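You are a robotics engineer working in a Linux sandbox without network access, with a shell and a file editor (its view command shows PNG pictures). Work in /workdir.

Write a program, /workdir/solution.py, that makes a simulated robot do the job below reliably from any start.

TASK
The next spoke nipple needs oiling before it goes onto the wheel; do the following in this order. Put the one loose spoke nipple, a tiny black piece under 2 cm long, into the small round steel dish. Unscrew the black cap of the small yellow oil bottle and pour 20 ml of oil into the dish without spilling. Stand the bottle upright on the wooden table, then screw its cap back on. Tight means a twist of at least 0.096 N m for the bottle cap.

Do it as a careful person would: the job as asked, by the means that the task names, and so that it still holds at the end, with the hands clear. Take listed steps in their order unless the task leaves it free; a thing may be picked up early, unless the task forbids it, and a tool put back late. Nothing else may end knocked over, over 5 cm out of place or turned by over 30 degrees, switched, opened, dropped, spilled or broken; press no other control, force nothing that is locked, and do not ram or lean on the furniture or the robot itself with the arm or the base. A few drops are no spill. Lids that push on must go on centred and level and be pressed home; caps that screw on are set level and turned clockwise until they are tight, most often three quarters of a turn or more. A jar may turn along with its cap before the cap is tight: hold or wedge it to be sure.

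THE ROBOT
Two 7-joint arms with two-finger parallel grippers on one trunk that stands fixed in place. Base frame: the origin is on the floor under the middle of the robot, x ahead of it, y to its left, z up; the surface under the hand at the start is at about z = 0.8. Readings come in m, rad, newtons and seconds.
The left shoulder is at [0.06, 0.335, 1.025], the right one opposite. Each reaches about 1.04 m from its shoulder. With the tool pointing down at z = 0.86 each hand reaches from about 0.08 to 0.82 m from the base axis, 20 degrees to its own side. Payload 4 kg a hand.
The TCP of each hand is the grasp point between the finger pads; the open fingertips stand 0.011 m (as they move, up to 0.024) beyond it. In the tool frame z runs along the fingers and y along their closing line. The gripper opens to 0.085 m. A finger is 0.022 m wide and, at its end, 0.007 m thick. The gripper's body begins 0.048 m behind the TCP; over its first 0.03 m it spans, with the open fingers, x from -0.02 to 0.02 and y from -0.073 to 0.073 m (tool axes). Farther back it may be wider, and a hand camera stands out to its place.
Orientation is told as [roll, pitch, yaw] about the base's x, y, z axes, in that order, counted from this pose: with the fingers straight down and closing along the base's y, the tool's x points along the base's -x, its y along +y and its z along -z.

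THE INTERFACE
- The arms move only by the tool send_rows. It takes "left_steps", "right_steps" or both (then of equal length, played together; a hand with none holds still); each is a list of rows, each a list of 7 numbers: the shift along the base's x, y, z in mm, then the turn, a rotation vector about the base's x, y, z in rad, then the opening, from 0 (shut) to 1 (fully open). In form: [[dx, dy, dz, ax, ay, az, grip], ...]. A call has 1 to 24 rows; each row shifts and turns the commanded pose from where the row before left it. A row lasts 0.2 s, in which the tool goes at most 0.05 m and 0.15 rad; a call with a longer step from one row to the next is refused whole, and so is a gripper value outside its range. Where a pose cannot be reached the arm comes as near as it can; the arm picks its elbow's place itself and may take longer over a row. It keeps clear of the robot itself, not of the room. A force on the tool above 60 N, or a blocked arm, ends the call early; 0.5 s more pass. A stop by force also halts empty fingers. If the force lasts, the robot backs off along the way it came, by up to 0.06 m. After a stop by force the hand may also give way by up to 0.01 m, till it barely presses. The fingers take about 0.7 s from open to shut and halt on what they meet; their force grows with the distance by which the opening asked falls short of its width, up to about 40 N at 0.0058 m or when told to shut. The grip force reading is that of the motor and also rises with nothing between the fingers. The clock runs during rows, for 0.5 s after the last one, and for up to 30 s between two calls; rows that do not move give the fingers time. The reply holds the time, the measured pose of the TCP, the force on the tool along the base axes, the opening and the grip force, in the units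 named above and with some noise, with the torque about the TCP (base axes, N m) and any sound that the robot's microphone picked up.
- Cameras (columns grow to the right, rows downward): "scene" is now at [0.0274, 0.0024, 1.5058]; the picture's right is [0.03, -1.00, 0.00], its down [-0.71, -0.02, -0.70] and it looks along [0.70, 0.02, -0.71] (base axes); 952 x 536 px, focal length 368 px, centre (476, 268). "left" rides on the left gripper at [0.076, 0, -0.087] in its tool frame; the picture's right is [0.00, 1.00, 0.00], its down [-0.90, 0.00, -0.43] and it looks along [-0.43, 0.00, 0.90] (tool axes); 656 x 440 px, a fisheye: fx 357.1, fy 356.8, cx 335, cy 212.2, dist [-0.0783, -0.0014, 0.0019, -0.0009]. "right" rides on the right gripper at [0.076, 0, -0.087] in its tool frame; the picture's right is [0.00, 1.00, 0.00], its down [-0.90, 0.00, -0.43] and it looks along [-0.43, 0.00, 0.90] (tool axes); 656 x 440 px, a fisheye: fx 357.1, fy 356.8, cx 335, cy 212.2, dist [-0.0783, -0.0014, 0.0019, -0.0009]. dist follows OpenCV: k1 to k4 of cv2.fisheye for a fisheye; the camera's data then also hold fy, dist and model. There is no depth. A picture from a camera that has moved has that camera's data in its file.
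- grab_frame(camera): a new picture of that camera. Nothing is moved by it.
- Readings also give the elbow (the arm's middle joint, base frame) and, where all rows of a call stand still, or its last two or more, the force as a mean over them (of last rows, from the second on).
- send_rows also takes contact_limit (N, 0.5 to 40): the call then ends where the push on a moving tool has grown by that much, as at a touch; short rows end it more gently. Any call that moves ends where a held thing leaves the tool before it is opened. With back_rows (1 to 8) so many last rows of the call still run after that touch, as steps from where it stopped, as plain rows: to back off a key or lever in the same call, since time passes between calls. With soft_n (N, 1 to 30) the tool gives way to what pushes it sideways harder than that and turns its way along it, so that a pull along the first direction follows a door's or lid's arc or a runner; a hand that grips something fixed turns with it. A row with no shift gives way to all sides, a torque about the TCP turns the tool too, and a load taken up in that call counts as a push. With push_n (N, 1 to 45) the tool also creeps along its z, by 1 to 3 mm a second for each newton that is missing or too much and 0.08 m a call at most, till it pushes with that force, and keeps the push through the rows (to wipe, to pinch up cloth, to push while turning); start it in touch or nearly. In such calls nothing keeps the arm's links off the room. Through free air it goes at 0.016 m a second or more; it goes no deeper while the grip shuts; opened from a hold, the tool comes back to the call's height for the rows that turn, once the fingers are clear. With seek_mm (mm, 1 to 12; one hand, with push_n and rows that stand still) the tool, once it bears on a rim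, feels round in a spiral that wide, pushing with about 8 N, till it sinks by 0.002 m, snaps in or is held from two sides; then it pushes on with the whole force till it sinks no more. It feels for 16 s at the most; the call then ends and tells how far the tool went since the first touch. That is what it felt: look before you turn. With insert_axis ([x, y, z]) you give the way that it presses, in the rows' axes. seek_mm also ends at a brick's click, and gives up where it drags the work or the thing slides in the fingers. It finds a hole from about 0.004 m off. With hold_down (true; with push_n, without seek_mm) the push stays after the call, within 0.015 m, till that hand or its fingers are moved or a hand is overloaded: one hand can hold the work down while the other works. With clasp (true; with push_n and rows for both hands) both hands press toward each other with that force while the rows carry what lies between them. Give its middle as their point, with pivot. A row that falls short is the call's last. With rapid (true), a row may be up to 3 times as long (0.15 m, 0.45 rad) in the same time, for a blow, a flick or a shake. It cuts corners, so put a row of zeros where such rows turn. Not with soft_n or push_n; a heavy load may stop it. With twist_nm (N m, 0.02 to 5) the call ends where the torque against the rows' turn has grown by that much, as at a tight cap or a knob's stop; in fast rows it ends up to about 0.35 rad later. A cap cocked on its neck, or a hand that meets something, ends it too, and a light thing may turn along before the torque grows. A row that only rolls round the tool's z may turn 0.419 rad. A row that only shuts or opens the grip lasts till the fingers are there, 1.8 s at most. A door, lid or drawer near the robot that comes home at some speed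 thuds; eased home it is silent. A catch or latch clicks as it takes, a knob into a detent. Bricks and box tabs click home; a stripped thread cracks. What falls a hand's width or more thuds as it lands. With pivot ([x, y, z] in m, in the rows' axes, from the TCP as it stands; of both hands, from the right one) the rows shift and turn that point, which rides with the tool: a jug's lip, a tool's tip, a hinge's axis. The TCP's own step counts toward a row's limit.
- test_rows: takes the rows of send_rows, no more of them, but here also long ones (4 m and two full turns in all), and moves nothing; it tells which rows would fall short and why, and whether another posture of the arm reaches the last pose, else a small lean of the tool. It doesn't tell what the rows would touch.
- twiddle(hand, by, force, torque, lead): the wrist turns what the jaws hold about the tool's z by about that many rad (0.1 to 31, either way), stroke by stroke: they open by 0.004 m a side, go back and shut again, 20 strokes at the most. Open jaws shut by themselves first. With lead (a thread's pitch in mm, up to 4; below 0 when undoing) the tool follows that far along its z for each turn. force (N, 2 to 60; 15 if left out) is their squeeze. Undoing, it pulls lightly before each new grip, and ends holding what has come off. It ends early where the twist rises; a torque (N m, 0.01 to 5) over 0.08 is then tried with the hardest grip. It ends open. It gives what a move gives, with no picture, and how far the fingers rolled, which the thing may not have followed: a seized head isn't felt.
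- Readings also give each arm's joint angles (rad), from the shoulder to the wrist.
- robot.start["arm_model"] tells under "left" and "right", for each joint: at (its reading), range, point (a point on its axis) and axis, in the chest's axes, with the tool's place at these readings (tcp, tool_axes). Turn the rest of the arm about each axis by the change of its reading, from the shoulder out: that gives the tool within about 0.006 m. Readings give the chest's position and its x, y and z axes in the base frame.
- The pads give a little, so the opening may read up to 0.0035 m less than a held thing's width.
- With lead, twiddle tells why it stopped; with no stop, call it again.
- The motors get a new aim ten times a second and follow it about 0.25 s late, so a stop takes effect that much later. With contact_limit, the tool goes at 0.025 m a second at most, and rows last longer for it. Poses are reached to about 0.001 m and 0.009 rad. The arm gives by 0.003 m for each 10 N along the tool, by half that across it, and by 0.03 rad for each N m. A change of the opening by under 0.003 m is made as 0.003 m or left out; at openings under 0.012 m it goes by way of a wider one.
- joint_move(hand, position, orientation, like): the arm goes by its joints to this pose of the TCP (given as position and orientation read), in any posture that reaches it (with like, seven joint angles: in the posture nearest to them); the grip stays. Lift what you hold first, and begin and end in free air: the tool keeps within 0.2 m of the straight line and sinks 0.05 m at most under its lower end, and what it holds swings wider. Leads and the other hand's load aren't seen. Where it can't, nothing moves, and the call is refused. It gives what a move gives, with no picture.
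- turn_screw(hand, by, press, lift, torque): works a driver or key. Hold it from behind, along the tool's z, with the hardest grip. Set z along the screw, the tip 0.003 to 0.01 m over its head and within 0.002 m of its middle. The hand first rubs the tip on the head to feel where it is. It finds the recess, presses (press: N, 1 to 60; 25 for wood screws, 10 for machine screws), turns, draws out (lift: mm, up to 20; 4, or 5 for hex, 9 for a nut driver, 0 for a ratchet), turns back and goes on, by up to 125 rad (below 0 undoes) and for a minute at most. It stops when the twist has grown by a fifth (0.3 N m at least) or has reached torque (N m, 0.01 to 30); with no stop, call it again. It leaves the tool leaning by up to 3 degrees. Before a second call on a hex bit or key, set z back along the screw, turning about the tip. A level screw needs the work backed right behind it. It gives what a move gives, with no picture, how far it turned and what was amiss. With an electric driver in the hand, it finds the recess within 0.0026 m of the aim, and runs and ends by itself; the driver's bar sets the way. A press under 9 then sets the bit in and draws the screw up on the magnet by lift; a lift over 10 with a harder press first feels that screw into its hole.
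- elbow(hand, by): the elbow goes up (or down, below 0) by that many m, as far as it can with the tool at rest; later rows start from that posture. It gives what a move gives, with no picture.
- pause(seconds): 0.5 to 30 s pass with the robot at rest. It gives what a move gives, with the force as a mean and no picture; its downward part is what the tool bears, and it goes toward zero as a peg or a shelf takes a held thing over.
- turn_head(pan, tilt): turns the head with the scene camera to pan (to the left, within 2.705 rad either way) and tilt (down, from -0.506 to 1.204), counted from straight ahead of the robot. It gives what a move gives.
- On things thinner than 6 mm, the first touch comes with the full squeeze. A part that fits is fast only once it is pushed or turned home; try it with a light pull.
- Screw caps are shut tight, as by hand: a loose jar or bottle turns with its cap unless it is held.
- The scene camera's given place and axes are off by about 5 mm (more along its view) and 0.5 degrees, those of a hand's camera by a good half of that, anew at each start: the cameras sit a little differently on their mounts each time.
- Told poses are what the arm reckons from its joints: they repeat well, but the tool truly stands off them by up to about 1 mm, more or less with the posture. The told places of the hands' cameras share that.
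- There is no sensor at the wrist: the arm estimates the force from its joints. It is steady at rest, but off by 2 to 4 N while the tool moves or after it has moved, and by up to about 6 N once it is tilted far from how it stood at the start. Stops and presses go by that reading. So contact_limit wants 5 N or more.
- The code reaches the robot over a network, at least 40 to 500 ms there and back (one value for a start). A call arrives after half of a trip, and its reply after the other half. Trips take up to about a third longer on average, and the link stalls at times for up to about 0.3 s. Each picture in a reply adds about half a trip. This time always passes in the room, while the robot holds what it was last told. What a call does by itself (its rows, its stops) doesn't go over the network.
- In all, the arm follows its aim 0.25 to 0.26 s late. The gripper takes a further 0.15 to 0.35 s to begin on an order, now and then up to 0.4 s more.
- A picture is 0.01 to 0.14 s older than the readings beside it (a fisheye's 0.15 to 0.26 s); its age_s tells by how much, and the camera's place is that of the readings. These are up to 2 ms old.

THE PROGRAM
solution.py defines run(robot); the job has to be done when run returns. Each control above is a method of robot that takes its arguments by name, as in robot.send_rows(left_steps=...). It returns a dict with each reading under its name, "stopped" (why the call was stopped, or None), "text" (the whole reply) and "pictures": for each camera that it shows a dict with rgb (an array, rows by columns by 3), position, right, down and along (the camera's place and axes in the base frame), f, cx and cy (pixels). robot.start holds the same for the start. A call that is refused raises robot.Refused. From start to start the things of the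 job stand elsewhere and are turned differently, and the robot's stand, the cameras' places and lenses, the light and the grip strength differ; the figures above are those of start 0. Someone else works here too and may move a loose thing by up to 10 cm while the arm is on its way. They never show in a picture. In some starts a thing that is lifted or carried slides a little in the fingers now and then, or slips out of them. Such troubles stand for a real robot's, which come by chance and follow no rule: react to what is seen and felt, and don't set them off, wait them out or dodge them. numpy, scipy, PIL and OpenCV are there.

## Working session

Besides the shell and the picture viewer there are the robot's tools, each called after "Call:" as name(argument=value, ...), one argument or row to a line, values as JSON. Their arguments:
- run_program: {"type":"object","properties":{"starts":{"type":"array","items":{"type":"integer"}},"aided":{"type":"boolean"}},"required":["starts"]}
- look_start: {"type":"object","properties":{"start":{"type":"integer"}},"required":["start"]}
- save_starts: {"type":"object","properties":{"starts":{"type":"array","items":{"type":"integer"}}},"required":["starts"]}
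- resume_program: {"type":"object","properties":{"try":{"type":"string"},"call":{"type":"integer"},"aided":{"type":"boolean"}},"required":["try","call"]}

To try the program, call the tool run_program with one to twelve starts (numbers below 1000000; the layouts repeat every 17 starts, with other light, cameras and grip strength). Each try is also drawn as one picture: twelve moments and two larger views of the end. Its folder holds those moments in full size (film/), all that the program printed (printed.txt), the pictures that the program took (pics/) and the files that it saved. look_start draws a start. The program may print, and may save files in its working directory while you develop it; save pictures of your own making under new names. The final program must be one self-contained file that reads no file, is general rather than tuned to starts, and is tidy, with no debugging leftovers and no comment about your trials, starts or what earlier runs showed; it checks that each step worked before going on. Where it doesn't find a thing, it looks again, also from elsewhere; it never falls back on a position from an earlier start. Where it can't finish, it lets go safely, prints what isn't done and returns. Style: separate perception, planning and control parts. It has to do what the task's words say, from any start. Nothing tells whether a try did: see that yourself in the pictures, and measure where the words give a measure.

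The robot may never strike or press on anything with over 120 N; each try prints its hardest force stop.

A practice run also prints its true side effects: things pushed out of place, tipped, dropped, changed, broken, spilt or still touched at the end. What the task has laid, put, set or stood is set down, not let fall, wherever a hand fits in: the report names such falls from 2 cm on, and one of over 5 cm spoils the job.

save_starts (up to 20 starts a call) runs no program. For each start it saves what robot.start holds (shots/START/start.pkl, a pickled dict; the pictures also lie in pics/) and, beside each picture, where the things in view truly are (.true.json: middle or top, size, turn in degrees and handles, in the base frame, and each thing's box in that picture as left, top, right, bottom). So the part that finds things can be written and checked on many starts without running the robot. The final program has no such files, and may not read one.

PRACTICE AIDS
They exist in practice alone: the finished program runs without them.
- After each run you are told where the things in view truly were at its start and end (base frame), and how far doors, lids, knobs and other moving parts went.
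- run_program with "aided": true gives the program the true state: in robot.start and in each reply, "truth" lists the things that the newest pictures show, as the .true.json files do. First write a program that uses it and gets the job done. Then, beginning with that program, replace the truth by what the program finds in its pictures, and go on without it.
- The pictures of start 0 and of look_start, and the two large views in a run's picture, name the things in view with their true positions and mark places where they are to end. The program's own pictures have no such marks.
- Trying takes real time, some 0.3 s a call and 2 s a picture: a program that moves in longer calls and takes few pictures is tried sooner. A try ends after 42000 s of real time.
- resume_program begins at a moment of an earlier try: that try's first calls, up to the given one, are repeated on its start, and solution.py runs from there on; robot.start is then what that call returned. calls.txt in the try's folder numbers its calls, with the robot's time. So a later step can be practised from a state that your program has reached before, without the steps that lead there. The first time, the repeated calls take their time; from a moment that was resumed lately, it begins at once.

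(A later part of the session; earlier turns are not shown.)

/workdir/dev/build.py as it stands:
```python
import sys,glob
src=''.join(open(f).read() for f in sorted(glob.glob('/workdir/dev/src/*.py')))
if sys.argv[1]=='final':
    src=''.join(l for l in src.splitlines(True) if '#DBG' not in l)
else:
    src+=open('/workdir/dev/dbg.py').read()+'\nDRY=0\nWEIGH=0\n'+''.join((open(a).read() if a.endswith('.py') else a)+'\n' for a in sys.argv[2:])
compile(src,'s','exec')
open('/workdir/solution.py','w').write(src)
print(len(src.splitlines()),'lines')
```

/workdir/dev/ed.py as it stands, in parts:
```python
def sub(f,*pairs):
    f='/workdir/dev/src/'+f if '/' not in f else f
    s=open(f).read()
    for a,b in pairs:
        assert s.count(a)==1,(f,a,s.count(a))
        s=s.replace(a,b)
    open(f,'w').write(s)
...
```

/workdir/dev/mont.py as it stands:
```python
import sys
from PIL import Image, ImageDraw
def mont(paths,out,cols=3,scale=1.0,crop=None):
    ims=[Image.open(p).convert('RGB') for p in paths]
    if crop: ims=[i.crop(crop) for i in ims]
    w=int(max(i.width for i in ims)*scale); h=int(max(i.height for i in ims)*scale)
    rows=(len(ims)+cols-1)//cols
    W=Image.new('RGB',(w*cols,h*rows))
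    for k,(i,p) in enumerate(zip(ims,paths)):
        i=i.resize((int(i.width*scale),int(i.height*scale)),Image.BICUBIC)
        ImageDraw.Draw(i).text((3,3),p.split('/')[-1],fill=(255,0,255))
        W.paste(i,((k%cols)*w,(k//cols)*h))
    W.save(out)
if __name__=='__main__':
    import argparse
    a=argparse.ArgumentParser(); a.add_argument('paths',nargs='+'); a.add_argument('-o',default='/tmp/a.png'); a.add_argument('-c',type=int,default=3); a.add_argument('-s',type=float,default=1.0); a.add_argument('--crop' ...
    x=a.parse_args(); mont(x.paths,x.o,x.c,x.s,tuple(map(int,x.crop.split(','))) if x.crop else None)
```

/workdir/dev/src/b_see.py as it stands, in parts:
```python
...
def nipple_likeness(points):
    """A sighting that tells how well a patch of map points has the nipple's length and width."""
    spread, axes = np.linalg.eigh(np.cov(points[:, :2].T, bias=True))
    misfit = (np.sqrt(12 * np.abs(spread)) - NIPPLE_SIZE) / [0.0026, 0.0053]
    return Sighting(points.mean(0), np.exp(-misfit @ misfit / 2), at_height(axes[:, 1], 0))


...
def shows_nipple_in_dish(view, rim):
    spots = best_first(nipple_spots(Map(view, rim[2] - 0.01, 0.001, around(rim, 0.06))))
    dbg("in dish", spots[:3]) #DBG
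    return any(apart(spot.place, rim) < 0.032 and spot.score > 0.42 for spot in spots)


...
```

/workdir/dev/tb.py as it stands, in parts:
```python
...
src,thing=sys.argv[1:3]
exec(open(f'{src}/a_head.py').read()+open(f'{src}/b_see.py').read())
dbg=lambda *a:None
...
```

```bash
cd /workdir/dev; grep -E "nipple|in dish" ../runs/027_start71/log.txt | cut -c1-190; R=../runs/027_start71/pics; python3 mont.py $R/026_right.png $R/031_right.png $R/033_right.png -c 3
```

```text
[  2  19.9] STEP put_nipple_in_dish
[  4  23.5] sight nipple <0.5068 -0.1713 0.8030 s0.99 h173> <0.6179 -0.0229 0.8030 s0.17 h40> T [0.507, -0.171, 0.803] tilt 83 z [0.797, 0.808]
[  6  26.2] confirm nipple <0.5076 -0.1712 0.8030 s0.97 h173> <0.5309 -0.1947 0.8030 s0.17 h21> T [0.507, -0.171, 0.803] tilt 83 z [0.797, 0.808]
[ 16  42.7] STEP put_nipple_in_dish
[ 18  44.8] in dish <0.3279 -0.0797 0.8097 s0.18 h14> <0.2996 -0.0803 0.8097 s0.09 h142>
[ 20  48.0] sight nipple <0.4139 -0.1106 0.8030 s0.21 h100> <0.6229 -0.0174 0.8030 s0.19 h39> T [0.414, -0.11, 0.808] tilt 180 z [0.8, 0.816]
[ 25  52.8] sight nipple <0.4145 -0.1106 0.8030 s0.38 h5> <0.5289 0.0369 0.8030 s0.18 h40> T [0.414, -0.11, 0.808] tilt 180 z [0.8, 0.816]
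[ 27  55.6] confirm nipple <0.4154 -0.1108 0.8030 s0.54 h6> T [0.414, -0.11, 0.808] tilt 180 z [0.8, 0.816]
[ 44  80.6] in dish <0.3230 -0.0439 0.8101 s0.42 h6> <0.3512 -0.0107 0.8101 s0.16 h148> <0.3254 -0.0800 0.8101 s0.14 h7>Traceback (most recent call last):
  File "/workdir/dev/mont.py", line 17, in <module>
    x=a.parse_args(); mont(x.paths,x.o,x.c,x.s,tuple(map(int,x.crop.split(','))) if x.crop else None)
                      ~~~~^^^^^^^^^^^^^^^^^^^^^^^^^^^^^^^^^^^^^^^^^^^^^^^^^^^^^^^^^^^^^^^^^^^^^^^^^^^
  File "/workdir/dev/mont.py", line 4, in mont
    ims=[Image.open(p).convert('RGB') for p in paths]
         ~~~~~~~~~~^^^
    fp = builtins.open(filename, "rb")
FileNotFoundError: [Errno 2] No such file or directory: '../runs/027_start71/pics/033_right.png'
```

View /tmp/a.png

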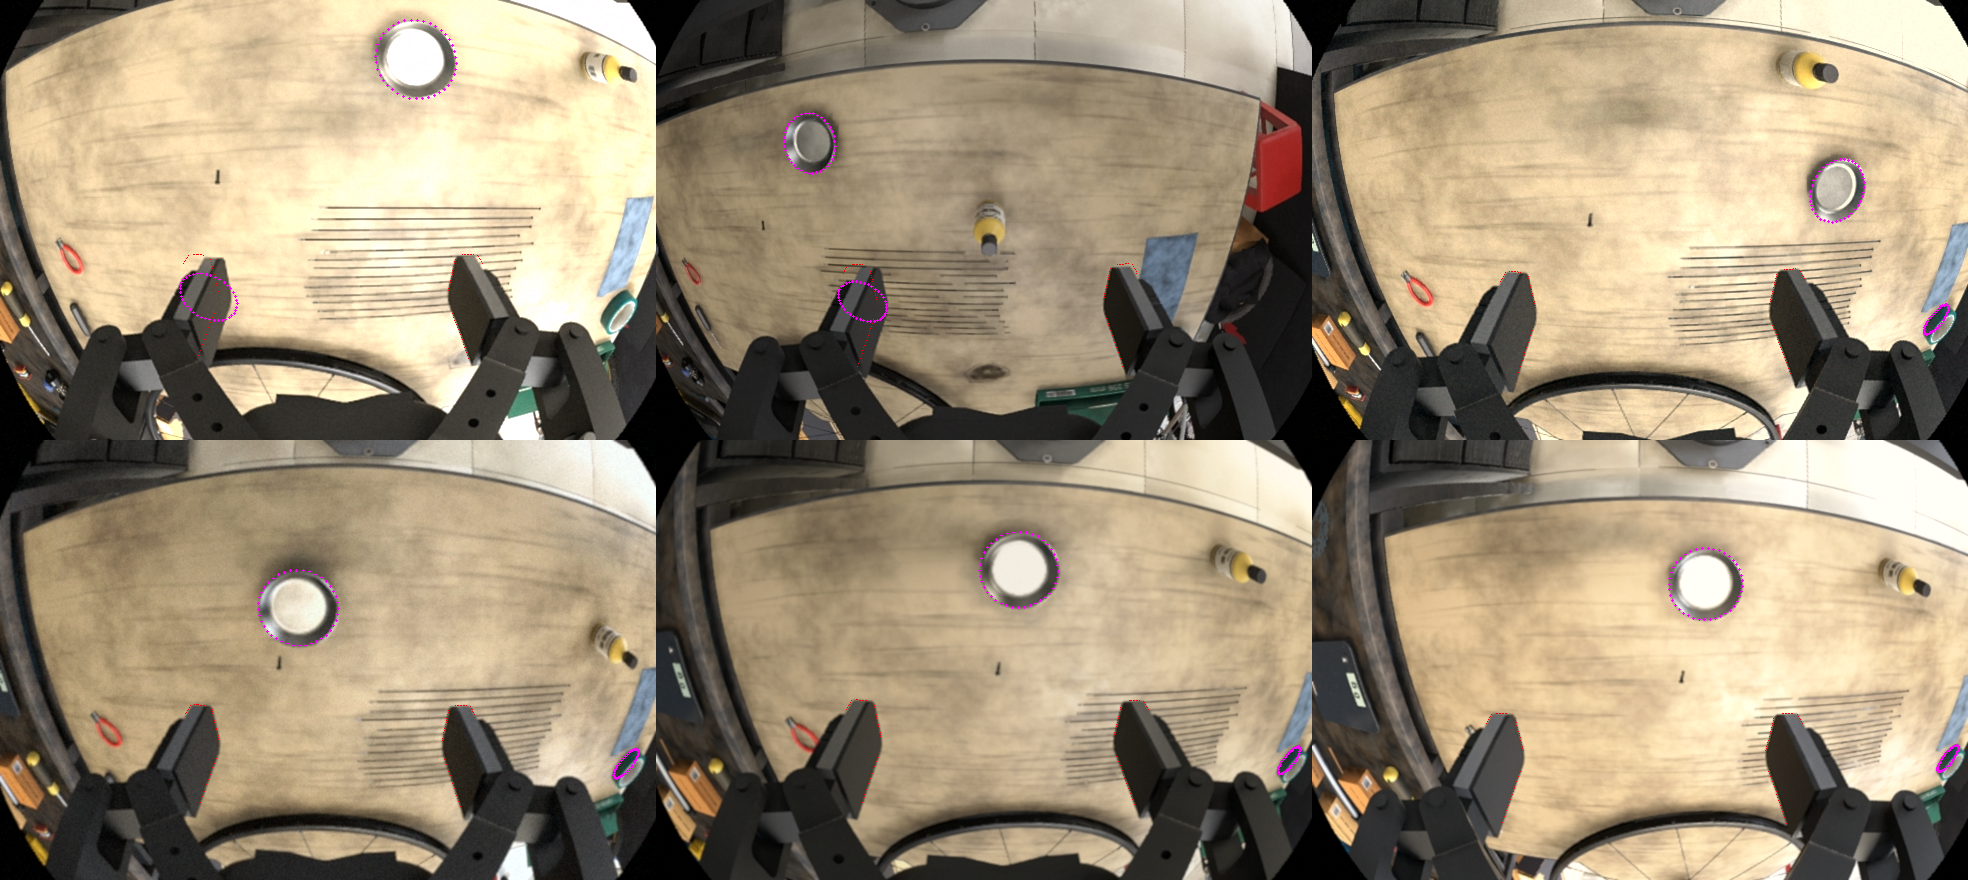

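```bash
cd /workdir/dev; python3 - <<'E'
from ed import *
sub('b_see.py',('[0.0026, 0.0053]','[0.0026, 0.0065]'),('spot.score > 0.42 for','spot.score > 0.33 for'))
E
python3 tb.py src nipple; cat chk.py
```

```text
sight 105 true [0.39 0.84 0.91 0.97 0.99] false [0.17 0.19 0.2  0.22 0.34] err [0.9 1.9 2.6]
confirm 175 true [0.3  0.51 0.51 0.52 0.71] false [0.19 0.19 0.2  0.2  0.23] err [0.7 1.5 4. ]
far 31 true [0.   0.31 0.32 0.75 0.87] false [0.19 0.2  0.21 0.22 0.29] err [ 2.5 14.7 14.8]
import sys,glob,re,numpy as np
for r in sorted(glob.glob('/workdir/runs/%s*'%sys.argv[1])):
    log=open(r+'/log.txt').read(); o=[r.split('/')[-1]]
    for th in ('nipple','dish','bottle'):
        T=[np.array(eval(x)) for x in re.findall(r'(?:sight|confirm) %s.*T (\[[^]]*\])'%th,log)]
        d=[np.linalg.norm((a-b)[:2]) for a,b in zip(T,T[1:])]
        if d and max(d)>0.004: o.append('%s MOVED %.0f'%(th,max(d)*1000))
    o.append('cap z '+' '.join(re.findall(r'held cap \[ *\S+ +\S+ +(\d+\.\d)',log)))
    o.append('bot '+' '.join('%.0f,%.0f'%(float(a),float(b)) for a,b in re.findall(r'held bottle \[ *(\S+) +\S+ +([\d.-]+)',log)))
    o.append('sunk '+' '.join('%.0f'%(1000*float(x)) for x in re.findall(r'(?:sunk|sought) (\S+)',log)))
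    o.append('tw '+' '.join('%.1f'%float(x) for x in re.findall(r'rolled: (\S+)',log)))
    o.append('proud '+' '.join('%.1f'%(1000*float(x)) for x in re.findall(r'proud (\S+)',log)))
    o+=['oil '+' '.join('%.0f:%s/%s'%(float(a),b,c) for a,b,c in re.findall(r'rest (\S+) oil (\S+) (\S+)',log))] if ' rest ' in log else []
    o.append('n %d'%len(re.findall(r'sight ',log))); o.append('reach %d'%log.count('out of reach'))
    o+=re.findall(r'SETBACK.*',log)[:3]
    print(' | '.join(o))
```

View /workdir/runs/029_start2006/film.png

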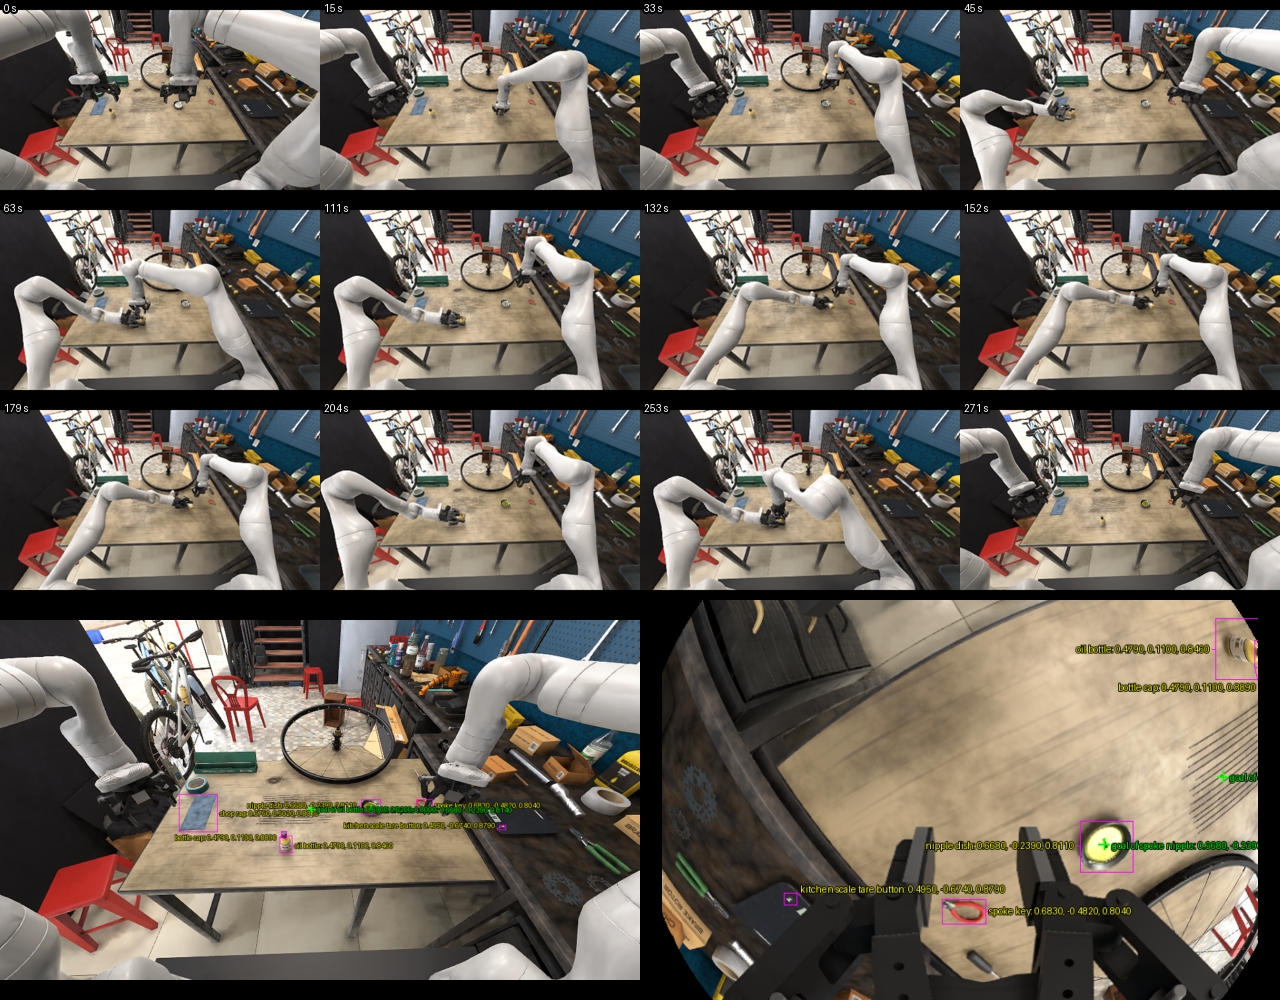

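```bash
cd /workdir/dev && python3 build.py final && wc -l ../solution.py && awk 'length>120' ../solution.py | wc -l && grep -n -i "dbg\|debug\|truth" ../solution.py; cat ../solution.py | sed -n 1,520p
```

```text
1537 lines
1537 ../solution.py
0
"""Oils a spoke nipple: nipple into the dish, cap off, 20 ml of oil in, bottle down, cap on.

The right hand takes the nipple and the cap, and its camera gauges the oil in the dish.
The left hand holds the bottle from the side and pours. Lengths are in m, angles in rad.
"""
from collections import namedtuple

import cv2
import numpy as np
from scipy import ndimage
from scipy.spatial.transform import Rotation

# ======================================================================================
# Sizes and geometry
# ======================================================================================

TABLE = 0.8
WORK_AREA = ((0.22, 0.82), (-0.52, 0.58))
TABLE_MIDDLE = ((0.33, 0.70), (-0.35, 0.40))

NIPPLE_SIZE = (0.005, 0.0165)

DISH_RADIUS = 0.0415
DISH_RIM = TABLE + 0.0203
DISH_DEPTH = 0.014

BOTTLE_RADIUS = 0.019
NECK_RADIUS = 0.006
NECK_TOP = 0.0941
SIDE_GRIP = 0.042
CAP_RADIUS = 0.0088
CAP_BORE = 0.0062
CAP_HEIGHT = 0.016
CAP_TOP = 0.0971

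FINGER_REACH = 0.0241
FULL_OPENING = 0.085
SHOULDERS = {"left": np.array([0.06, 0.335, 1.025]), "right": np.array([0.06, -0.335, 1.025])}
WRIST_TO_TCP = 0.31

UP = np.array([0.0, 0.0, 1.0])
TOOL_DOWN = np.diag([-1.0, 1.0, -1.0])

Pose = namedtuple("Pose", "place axes")


class Held(namedtuple("Held", "foot axis")):
    """Foot and axis of a round thing in the fingers, in the tool's axes."""

    @classmethod
    def from_base(cls, tool, foot, axis=UP):
        return cls((foot - tool.place) @ tool.axes, axis @ tool.axes)

    def at(self, height):
        return self.foot + height * self.axis

    def in_base(self, tool):
        return tool.place + tool.axes @ self.foot, tool.axes @ self.axis


class Setback(Exception):
    """Something did not go as planned; the step may be tried again."""


def turn(vector):
    return Rotation.from_rotvec(vector).as_matrix()


def turn_between(before, after):
    return Rotation.from_matrix(after @ before.T).as_rotvec()


def unit(vector):
    return vector / np.linalg.norm(vector, axis=-1, keepdims=True)


def at_height(place, z):
    return np.array([place[0], place[1], z])


def apart(one, other):
    """Distance as seen from above."""
    return np.linalg.norm(np.asarray(one)[..., :2] - np.asarray(other)[..., :2], axis=-1)


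def apart_from_line(point, start, end):
    span = (end - start)[:2]
    share = np.clip((point - start)[:2] @ span / max(span @ span, 1e-12), 0, 1)
    return apart(point, start + share * (end - start))


def circle(middle, radius, count=120):
    angles = np.linspace(0, 2 * np.pi, count, endpoint=False)
    return middle + radius * np.stack([np.cos(angles), np.sin(angles), 0 * angles], -1)


def grid(area, z, step):
    x, y = (np.arange(low, high, step) for low, high in area)
    return np.stack(np.broadcast_arrays(x[:, None], y, z), -1)


def around(place, reach):
    return tuple((value - reach, value + reach) for value in place[:2])


# ======================================================================================
# Perception: pictures, outlines and maps
# ======================================================================================

WOOD_COLOUR = np.array([1.125, 1.0, 0.81])
GLARE_WARMTH = 0.13

Sighting = namedtuple("Sighting", "place score axis", defaults=(UP,))
Edge = namedtuple("Edge", "pixels normals image least")


def best_first(sightings):
    return sorted(sightings, key=lambda sighting: -sighting.score)


def warmth(rgb):
    """High on wood and oil, about zero on steel."""
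    return (rgb[..., 0] - rgb[..., 2]) / (rgb[..., 0] + rgb[..., 2] + 40)


def yellowness(rgb):
    return (rgb[..., :2].min(-1) - rgb[..., 2]) / (rgb[..., :2].mean(-1) + 25)


def sample(image, pixels):
    flat = np.asarray(pixels, np.float32).reshape(-1, 2)
    count = len(flat)
    flat = np.pad(flat, ((0, -count % 512), (0, 0))).reshape(-1, 512, 2)
    values = cv2.remap(image, flat, None, cv2.INTER_LINEAR, borderMode=cv2.BORDER_REPLICATE)
    channels = image.shape[2:]
    return values.reshape(-1, *channels)[:count].reshape(*np.shape(pixels)[:-1], *channels)


class Camera:
    """Projection for one picture; `mount` corrects its told place and axes (shift, turn)."""

    def __init__(self, picture, mount=np.zeros(6)):
        axes = np.column_stack([picture["right"], picture["down"], picture["along"]])
        self.place = np.asarray(picture["position"], float) + axes @ mount[:3]
        self.axes = axes @ turn(mount[3:])
        self.focal = np.array([picture["f"], picture.get("fy", picture["f"])])
        self.centre = np.array([picture["cx"], picture["cy"]])
        self.size = np.array(picture["rgb"].shape[1::-1])
        self.fisheye = picture.get("model") == "fisheye"
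        self.distortion = picture["dist"] if self.fisheye else ()

    def _bend(self, angle):
        return 1 + sum(k * angle ** (2 * i + 2) for i, k in enumerate(self.distortion))

    def project(self, points):
        local = (np.asarray(points, float) - self.place) @ self.axes
        if not self.fisheye:
            return self.centre + self.focal * local[..., :2] / np.maximum(local[..., 2:], 1e-6)
        radial = np.linalg.norm(local[..., :2], axis=-1, keepdims=True) + 1e-12
        angle = np.minimum(np.arctan2(radial, local[..., 2:]), 1.5)
        return self.centre + self.focal * local[..., :2] * angle * self._bend(angle) / radial

    def rays(self, pixels):
        flat = (np.asarray(pixels, float) - self.centre) / self.focal
        if not self.fisheye:
            return unit(np.concatenate([flat, np.ones_like(flat[..., :1])], -1)) @ self.axes.T
        radial = np.linalg.norm(flat, axis=-1, keepdims=True) + 1e-12
        angle = radial
        for _ in range(8):
            angle = radial / self._bend(angle)
        return np.concatenate([flat * np.sin(angle) / radial, np.cos(angle)], -1) @ self.axes.T

    def on_plane(self, pixels, z):
        rays = self.rays(pixels)
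        return self.place + rays * (z - self.place[2]) / np.minimum(rays[..., 2:], -1e-3)

    def span(self, length, place):
        """How many px a length takes up at a place."""
        return length * self.focal[0] / np.linalg.norm(self.place - place)

    def shows(self, pixels):
        inside = ((pixels >= 2) & (pixels <= self.size - 3)).all(-1)
        if self.fisheye:
            inside &= np.linalg.norm(pixels - self.centre, axis=-1) < 0.93 * self.focal[0]
        return inside

    def edge(self, points, inward, image, least):
        """A stretch of outline; `image` falls from its points towards `inward`, `least` a pixel."""
        pixels = self.project(points)
        normals = unit(np.gradient(pixels, axis=0)[:, ::-1] * [1, -1] + 1e-12)
        normals *= np.where(((pixels - self.project(inward)) * normals).sum(1) < 0, -1, 1)[:, None]
        return Edge(pixels, normals, image, np.where(self.shows(pixels), least, np.inf))


class View(Camera):
    """A picture balanced on the table's wood, with the grey images in which outlines stand out."""

    def __init__(self, picture, mount=np.zeros(6)):
        super().__init__(picture, mount)
        self.raw = picture["rgb"].astype(np.float32)
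        self.rgb = self.raw * (WOOD_COLOUR / self.table_colour()).astype(np.float32)
        self.light = np.sqrt(self.raw[..., :2].mean(-1))
        glare = ndimage.binary_opening(self.raw[..., :2].min(-1) > 240, iterations=3)
        self.warm = 10 * np.where(glare, np.maximum(warmth(self.rgb), GLARE_WARMTH), warmth(self.rgb))
        self.pale = -10 * yellowness(self.rgb)

    def table_colour(self):
        """The usual colour, relative to its green, of the well lit parts of the table."""
        pixels = self.project(grid(TABLE_MIDDLE, TABLE, 0.01))
        colours = sample(self.raw, pixels)[self.shows(pixels)]
        colours = colours[(colours[:, 1] > 80) & (colours.max(1) < 250)]
        return np.median(colours / colours[:, 1:2], axis=0) if len(colours) > 100 else WOOD_COLOUR


def find_edges(edge, reach):
    """Along each normal: where the image rises most steeply (in px), and whether enough."""
    offsets = np.arange(-reach - 1.5, reach + 1.6, 0.25)
    along = (edge.normals[:, ::-1] * [1, -1])[:, None]
    spots = edge.pixels[:, None] + offsets[:, None] * edge.normals[:, None]
    profile = sum(sample(edge.image, spots + k * along) for k in (-1, 0, 1)) / 3
    slope = 4 * ndimage.gaussian_filter1d(profile, 3.0, axis=1, order=1, mode="nearest")[:, 5:-5]
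    best = np.clip(slope.argmax(1), 1, slope.shape[1] - 2)
    low, peak, high = (slope[np.arange(len(best)), best + k] for k in (-1, 0, 1))
    fraction = np.clip(0.5 * (high - low) / np.maximum(2 * peak - low - high, 1e-9), -0.5, 0.5)
    return offsets[5:-5][best] + 0.25 * fraction, (peak >= low) & (peak >= high) & (peak > edge.least)


def best_slide(edges, reach):
    """The shift in the picture, up to `reach` px, that lays the whole outline on most contrast."""
    steps = np.linspace(-reach, reach, 2 * int(reach / 1.5) + 1)
    shifts = np.stack(np.meshgrid(steps, steps), -1).reshape(-1, 1, 2)
    contrast = 0.0
    for pixels, normals, image, least in edges:
        rise = sample(image, pixels + shifts + 2 * normals) - sample(image, pixels + shifts - 2 * normals)
        contrast = contrast + np.clip(rise / (6 * least), -0.5, 1).sum(1)
    return shifts[np.argmax(contrast), 0]


def fit_outline(outline, start, spread, slide=0, play=2):
    """Fits the parameters of `outline` (which gives a list of Edges) to its picture.

    `spread` is how far each is expected to lie from `start`. The outline may first slide by `slide` px.
    Returns the parameters and the share of the outline that lies in a band of `play` px round an edge.
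    """
    start, spread = np.asarray(start, float), np.asarray(spread, float)
    now, play = start, np.clip(play, 2, 5)
    for stage, reach in enumerate(((slide,) if slide else ()) + (play + 3, play + 1, play)):
        edges = outline(now)
        pixels = np.concatenate([edge.pixels for edge in edges])
        normals = np.concatenate([edge.normals for edge in edges])
        if slide and stage == 0:
            offsets, found = normals @ best_slide(edges, slide), np.ones(len(pixels), bool)
        else:
            offsets, found = map(np.concatenate, zip(*(find_edges(edge, reach) for edge in edges)))
        moved = [np.concatenate([edge.pixels for edge in outline(now + step)])
                 for step in np.diag(0.02 * spread)]
        slopes = ((np.array(moved) - pixels) * normals).sum(-1).T / 0.02
        change = np.zeros(len(now))
        for width in np.array([4, 3, 2, 1.5, 1, 1, 1]) * max(0.5, reach / 4):
            weight = found / (1 + ((offsets - slopes @ change) / width) ** 2) ** 2
            stiffness = slopes.T @ (slopes * weight[:, None]) + np.eye(len(now))
            change = np.linalg.solve(stiffness, slopes.T @ (weight * offsets) - (now - start) / spread)
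        now = now + change * spread
    return now, float(np.mean(found & (np.abs(offsets - slopes @ change) < reach / 2)))


class Map:
    """A picture laid flat on a level plane; rows run along x and columns along y."""

    def __init__(self, view, z, step, area=WORK_AREA):
        self.step = step
        self.points = grid(area, z, step)
        pixels = view.project(self.points)
        self.seen = view.shows(pixels)
        self.light = sample(view.light, pixels) ** 2
        self.warmth = sample(view.warm, pixels) / 10
        self.tan = np.maximum(sample(view.rgb, pixels) @ [1, 0, -1], 0)
        self.wood = max(np.percentile(self.warmth[self.seen], 75), 0.05) if self.seen.any() else 1.0

    def at(self, image, place):
        return image[tuple(np.round((place - self.points[0, 0])[:2] / self.step).astype(int))]

    def ring(self, inner, outer):
        reach = int(outer / self.step)
        radius = np.hypot(*np.mgrid[-reach:reach + 1, -reach:reach + 1]) * self.step
        return (radius >= inner) & (radius <= outer)

    def mean(self, image, inner, outer):
        """The mean over a ring round each point; beyond the map the image counts as 1."""
        ring = self.ring(inner, outer).astype(np.float32)
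        rest = 1 - image.astype(np.float32)
        return 1 - cv2.filter2D(rest, -1, ring / ring.sum(), borderType=cv2.BORDER_CONSTANT)

    def lack(self, image, reach):
        """How far each point of an image falls short of its surroundings, from 0 to 1."""
        ground = cv2.medianBlur(image.astype(np.uint8), 2 * int(reach / self.step) + 1)
        return np.where(self.seen, (ground - image) / (ground + 5.0), 0)

    def darkness(self, reach):
        return self.lack(self.light, reach)

    def peaks(self, response, least):
        """The places and heights of the four highest peaks of a response."""
        highest_around = ndimage.maximum_filter(response, int(0.05 / self.step))
        tops = np.argwhere((response == highest_around) & (response > least))
        return sorted(((self.points[i, j], response[i, j]) for i, j in tops), key=lambda peak: -peak[1])[:4]

    def not_wood(self, darkness):
        return (darkness > 0.2) | (self.warmth < 0.45 * self.wood) | ~self.seen


# ======================================================================================
# Perception: the hand cameras' mounts and the things of the job
# ======================================================================================

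PAD_EDGES = (((0.010, 0.0445, 0.0093), (0.010, 0.0485, 0.0093), 8),
             ((0.007, 0.0427, 0.011), (-0.007, 0.0427, 0.011), 16),
             ((-0.011, 0.04285, 0.004), (-0.011, 0.04285, -0.02), 20),
             ((0.011, 0.0492, 0.007), (0.011, 0.0492, 0.002), 6))


def measure_mount(picture, tool):
    """How a hand camera sits on its mount, from where it sees the fully open finger pads."""
    light = np.sqrt(picture["rgb"].astype(np.float32).mean(-1))

    def outline(mount):
        camera = Camera(picture, mount)
        return [camera.edge(tool.place + (np.linspace(*line) * [1, side, 1]) @ tool.axes.T,
                            tool.place + tool.axes @ [0.004, side * 0.046, -0.005], light, 0.5)
                for side in (-1, 1) for line in PAD_EDGES]

    fits = [fit_outline(outline, [0, 0, depth, 0, 0, 0], [0.003] * 3 + [0.004] * 3, slide=30)
            for depth in (0.0, -0.005, 0.005, -0.01, 0.01, -0.015, 0.015)]
    return max(fits, key=lambda fit: fit[1])


def nipple_likeness(points):
    """A sighting that tells how well a patch of map points has the nipple's length and width."""
    spread, axes = np.linalg.eigh(np.cov(points[:, :2].T, bias=True))
    misfit = (np.sqrt(12 * np.abs(spread)) - NIPPLE_SIZE) / [0.0026, 0.0065]
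    return Sighting(points.mean(0), np.exp(-misfit @ misfit / 2), at_height(axes[:, 1], 0))


def nipple_spots(flat, contrast=0.0):
    """Sightings of spots like the nipple in a map, outlined by their darkness or by another contrast."""
    darkness = flat.darkness(0.0125)
    solid = ndimage.grey_opening(np.maximum(darkness, contrast), footprint=flat.ring(0, 0.3 * NIPPLE_SIZE[0]))
    labels, _ = ndimage.label(solid > 0.25)
    for label, box in enumerate(ndimage.find_objects(labels), 1):
        spot = labels[box] == label
        points, strength = flat.points[box][spot], solid[box][spot]
        if len(points) >= 12:
            best = best_first(nipple_likeness(points[strength > share * strength.max()]) for share in (0.4, 0.6))[0]
            yield best._replace(score=best.score * np.clip(np.percentile(darkness[box][spot], 85) / 0.6, 0, 1) ** 2)


def see_nipple(view, area=WORK_AREA, expected=None):
    """Sightings of the nipple with bare wood round it, or just where it is expected; its glints are colourless."""
    flat = Map(view, TABLE + 0.003, 0.001, area)
    clutter = flat.mean(flat.not_wood(flat.darkness(0.0125)), NIPPLE_SIZE[1], NIPPLE_SIZE[1] + 0.013)
    sightings = []
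    for spot in nipple_spots(flat, flat.lack(flat.tan, 0.0125)):
        least = 0.55 if expected is not None and apart(spot.place, expected) < 0.012 else 0.2
        lonely = np.exp(-flat.at(clutter, spot.place) / 0.05)
        sightings.append(spot._replace(score=spot.score * (least + (1 - least) * lonely)))
    return best_first(sighting for sighting in sightings if sighting.score > 0.05)


def shows_nipple_in_dish(view, rim):
    spots = best_first(nipple_spots(Map(view, rim[2] - 0.01, 0.001, around(rim, 0.06))))
    return any(apart(spot.place, rim) < 0.032 and spot.score > 0.33 for spot in spots)


def fit_dish(view, guess, slide=0):
    """The middle of the dish's rim, from its outline against the wood."""
    def outline(middle):
        return [view.edge(circle(middle, DISH_RADIUS), middle, view.warm, 0.12)]

    guess = at_height(guess, DISH_RIM)
    return Sighting(*fit_outline(outline, guess, [0.006, 0.006, 0.0003], slide, view.span(0.002, guess)))


def see_dish(view, area=WORK_AREA):
    """Sightings of a ring of grey wall, as wide as the dish, with wood outside and a bright floor inside."""
    flat = Map(view, DISH_RIM - 0.003, 0.002, area)
    steel = ndimage.uniform_filter(np.clip(1.4 - 1.6 * flat.warmth / flat.wood, 0, 1), 2)
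    steel[~flat.seen] = 0.5
    response = 0.0
    for way in circle(np.zeros(3), 1 / flat.step, 24)[:, :2]:
        inside, outside = (ndimage.shift(steel, -radius * way, order=0, cval=0.5) for radius in (0.036, 0.049))
        response = response + np.clip(2 * (inside - outside), 0, 1) / 24
    sightings = []
    for place, height in flat.peaks(ndimage.gaussian_filter(response, 1), 0.25):
        fit = fit_dish(view, place, slide=6)
        wall = sample(view.rgb, view.project(circle(fit.place - 0.003 * UP, DISH_RADIUS - 0.005)))
        floor = sample(view.rgb, view.project(circle(fit.place - DISH_DEPTH * UP, 0.018)))
        grey = abs(np.median(warmth(wall)) - 0.2 * flat.wood) < 0.13
        if grey and np.median(floor[:, :2]) > 0.3 * np.median(flat.light[flat.seen]):
            sightings.append(Sighting(fit.place, fit.score * min(height / 0.5, 1)))
    return best_first(sightings)


class Round:
    """Points on a body of revolution; angles count from the side that faces the camera."""

    def __init__(self, camera, foot, axis):
        self.foot, self.axis = foot, axis
        self.height = (camera.place - foot) @ axis
        outward = camera.place - foot - self.height * axis
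        self.distance = np.linalg.norm(outward)
        self.front = outward / self.distance
        self.side = np.cross(axis, self.front)

    def at(self, radius, height, angle):
        radius, height, angle = (np.asarray(value, float)[..., None]
                                 for value in np.broadcast_arrays(radius, height, angle))
        return self.foot + height * self.axis + radius * (np.cos(angle) * self.front + np.sin(angle) * self.side)

    def flank(self, lower, upper, count, side):
        """The silhouette of the cone between two (radius, height) pairs."""
        radius, height = np.linspace(lower, upper, count).T
        taper = (lower[0] - upper[0]) / (upper[1] - lower[1])
        cosine = (radius - taper * (self.height - height)) / self.distance
        return self.at(radius, height, side * np.arccos(np.clip(cosine, -0.95, 0.95)))


def bottle_outline(view, foot, axis, capped, elevation, cap_top=CAP_TOP):
    """Label, shoulder, collar and cap or neck, as far as they show from this elevation."""
    body, arc = Round(view, foot, axis), np.linspace(-1, 1, 24)
    collar = arc * (1.2 if elevation > 0.3 else 0.6)
    radius, top, image, least = ((CAP_RADIUS, cap_top, view.light, 0.5) if capped
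                                 else (NECK_RADIUS, NECK_TOP, view.pale, 0.25))
    edges = [view.edge(body.at(BOTTLE_RADIUS, 0.0557, 1.1 * arc), body.at(0, 0.07, 1.1 * arc), view.pale, 0.4),
             view.edge(body.at(0.0087, 0.0766, collar), body.at(0.0077, 0.0776, collar), view.light, 0.5)]
    if elevation < 0.9:
        edges.append(view.edge(body.at(BOTTLE_RADIUS, 0.0103, 0.8 * arc),
                               body.at(BOTTLE_RADIUS, 0.007, 0.8 * arc), view.pale, 0.4))
    if elevation > 0.2:
        edges.append(view.edge(body.at(radius - 0.0003, top, np.pi + 1.1 * arc), body.at(0, 0.088, 0), image, least))
    for side in (-1, 1):
        edges.append(view.edge(body.flank((BOTTLE_RADIUS, 0.056), (BOTTLE_RADIUS, 0.059), 5, side),
                               body.at(0, 0.058, 0), view.pale, 0.25))
        edges.append(view.edge(body.flank((radius, 0.084), (radius, top - 0.003), 10, side),
                               body.at(0, 0.088, 0), image, least))
        if elevation < 0.75:
            edges.append(view.edge(body.flank((0.0153, 0.063), (0.0071, 0.072), 10, side),
                                   body.at(0, 0.063, 0), view.pale, 0.25))
    return edges


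def elevation_over(view, foot, axis):
    return np.arcsin(unit(view.place - foot - 0.06 * axis) @ axis)


def fit_standing_bottle(view, guess, capped, doubt=0.003):
    """The foot of the bottle that stands within `doubt` of the guess."""
    guess = at_height(guess, TABLE)
    elevation = elevation_over(view, guess, UP)
    slide, play = view.span(np.array([doubt, 0.0012]), guess + 0.07 * UP)
    return Sighting(*fit_outline(lambda foot: bottle_outline(view, foot, UP, capped, elevation),
                                 guess, [0.008, 0.008, 0.0004], np.clip(slide, 3, 24), play))


def measure_cap_top(view, foot):
    """How high the cap's top is over the foot of the standing bottle."""
    elevation = elevation_over(view, foot, UP)
    fits = [fit_outline(lambda p: bottle_outline(view, p[:3], UP, True, elevation, p[3]),
                        [*foot, CAP_TOP + lift], [0.003, 0.003, 0.0004, 0.003])
            for lift in (0.0, 0.002, 0.004, 0.007, 0.010)]
    return max(fits, key=lambda fit: fit[1])[0][3]


def fit_held_bottle(view, tool, held, capped):
    """Follows the bottle, which may have slid or swung between the pads; also gives the fit's score."""
    elevation = elevation_over(view, *held.in_base(tool))

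    def changed(change):
        axis = turn([0, *change[3:]]) @ held.axis
        return Held(held.at(SIDE_GRIP) + change[:3] - SIDE_GRIP * axis, axis)

    def outline(change):
        return bottle_outline(view, *changed(change).in_base(tool), capped, elevation)

    fits = []
    for x, z, swing in [(0, 0, 0), (0, 0, -0.15), (0, 0, 0.15), *circle(np.zeros(3), 0.013, 6)]:
        fits.append(fit_outline(outline, [x, 0, z, swing, 0], [0.004, 0.001, 0.004, 0.1, 0.02], slide=24, play=3))
        if fits[-1][1] > 0.8:
            break
    change, share = max(fits, key=lambda fit: fit[1] - 0.2 * abs(fit[0][3]))
    return changed(change), share


def cap_outline(view, foot, axis):
    """The silhouette of the cap, which is dark against the wood."""
    cap, arc = Round(view, foot, axis), np.linspace(-1.1, 1.1, 18)
    lines = [cap.at(CAP_RADIUS - 0.0003, 0, arc + np.pi * (cap.height < 0)),
             cap.at(CAP_RADIUS - 0.0003, CAP_HEIGHT, arc + np.pi * (cap.height > CAP_HEIGHT))]
    lines += [cap.flank((CAP_RADIUS, 0.002), (CAP_RADIUS, CAP_HEIGHT - 0.002), 12, side) for side in (-1, 1)]
    return [view.edge(line, cap.at(0, CAP_HEIGHT / 2, 0), view.light, 0.5) for line in lines]


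def fit_held_cap(view, tool, held):
    """Follows the cap, which may have slid between the pads, by its two ends and the edge of its lit top."""
    def outline(shift):
        foot, axis = Held(held.foot + shift, held.axis).in_base(tool)
        cap = Round(view, foot, axis)
        top_edge = cap.at(CAP_RADIUS - 0.0003, CAP_HEIGHT, np.linspace(-1.1, 1.1, 18))
        return cap_outline(view, foot, axis)[:2] + [view.edge(top_edge, cap.at(0, 0, 0), view.light, 0.3)]

    fits = [fit_outline(outline, [0, 0, slid], [0.001, 0.0004, 0.002], slide=9) for slid in (0.0, 0.004, 0.009)]
    shift, share = max(fits, key=lambda fit: fit[1] - 20 * np.linalg.norm(fit[0]))
    return Held(held.foot + shift, held.axis), share


def fit_loose_cap(view, guess):
    """The middle and axis of the cap on the table: upright, lying, or upside down with its bore as a dark hole."""
    def fit(start):
        def outline(p):
            axis = turn(p[3] * UP) @ start
            foot = p[:3] - CAP_HEIGHT / 2 * axis
```

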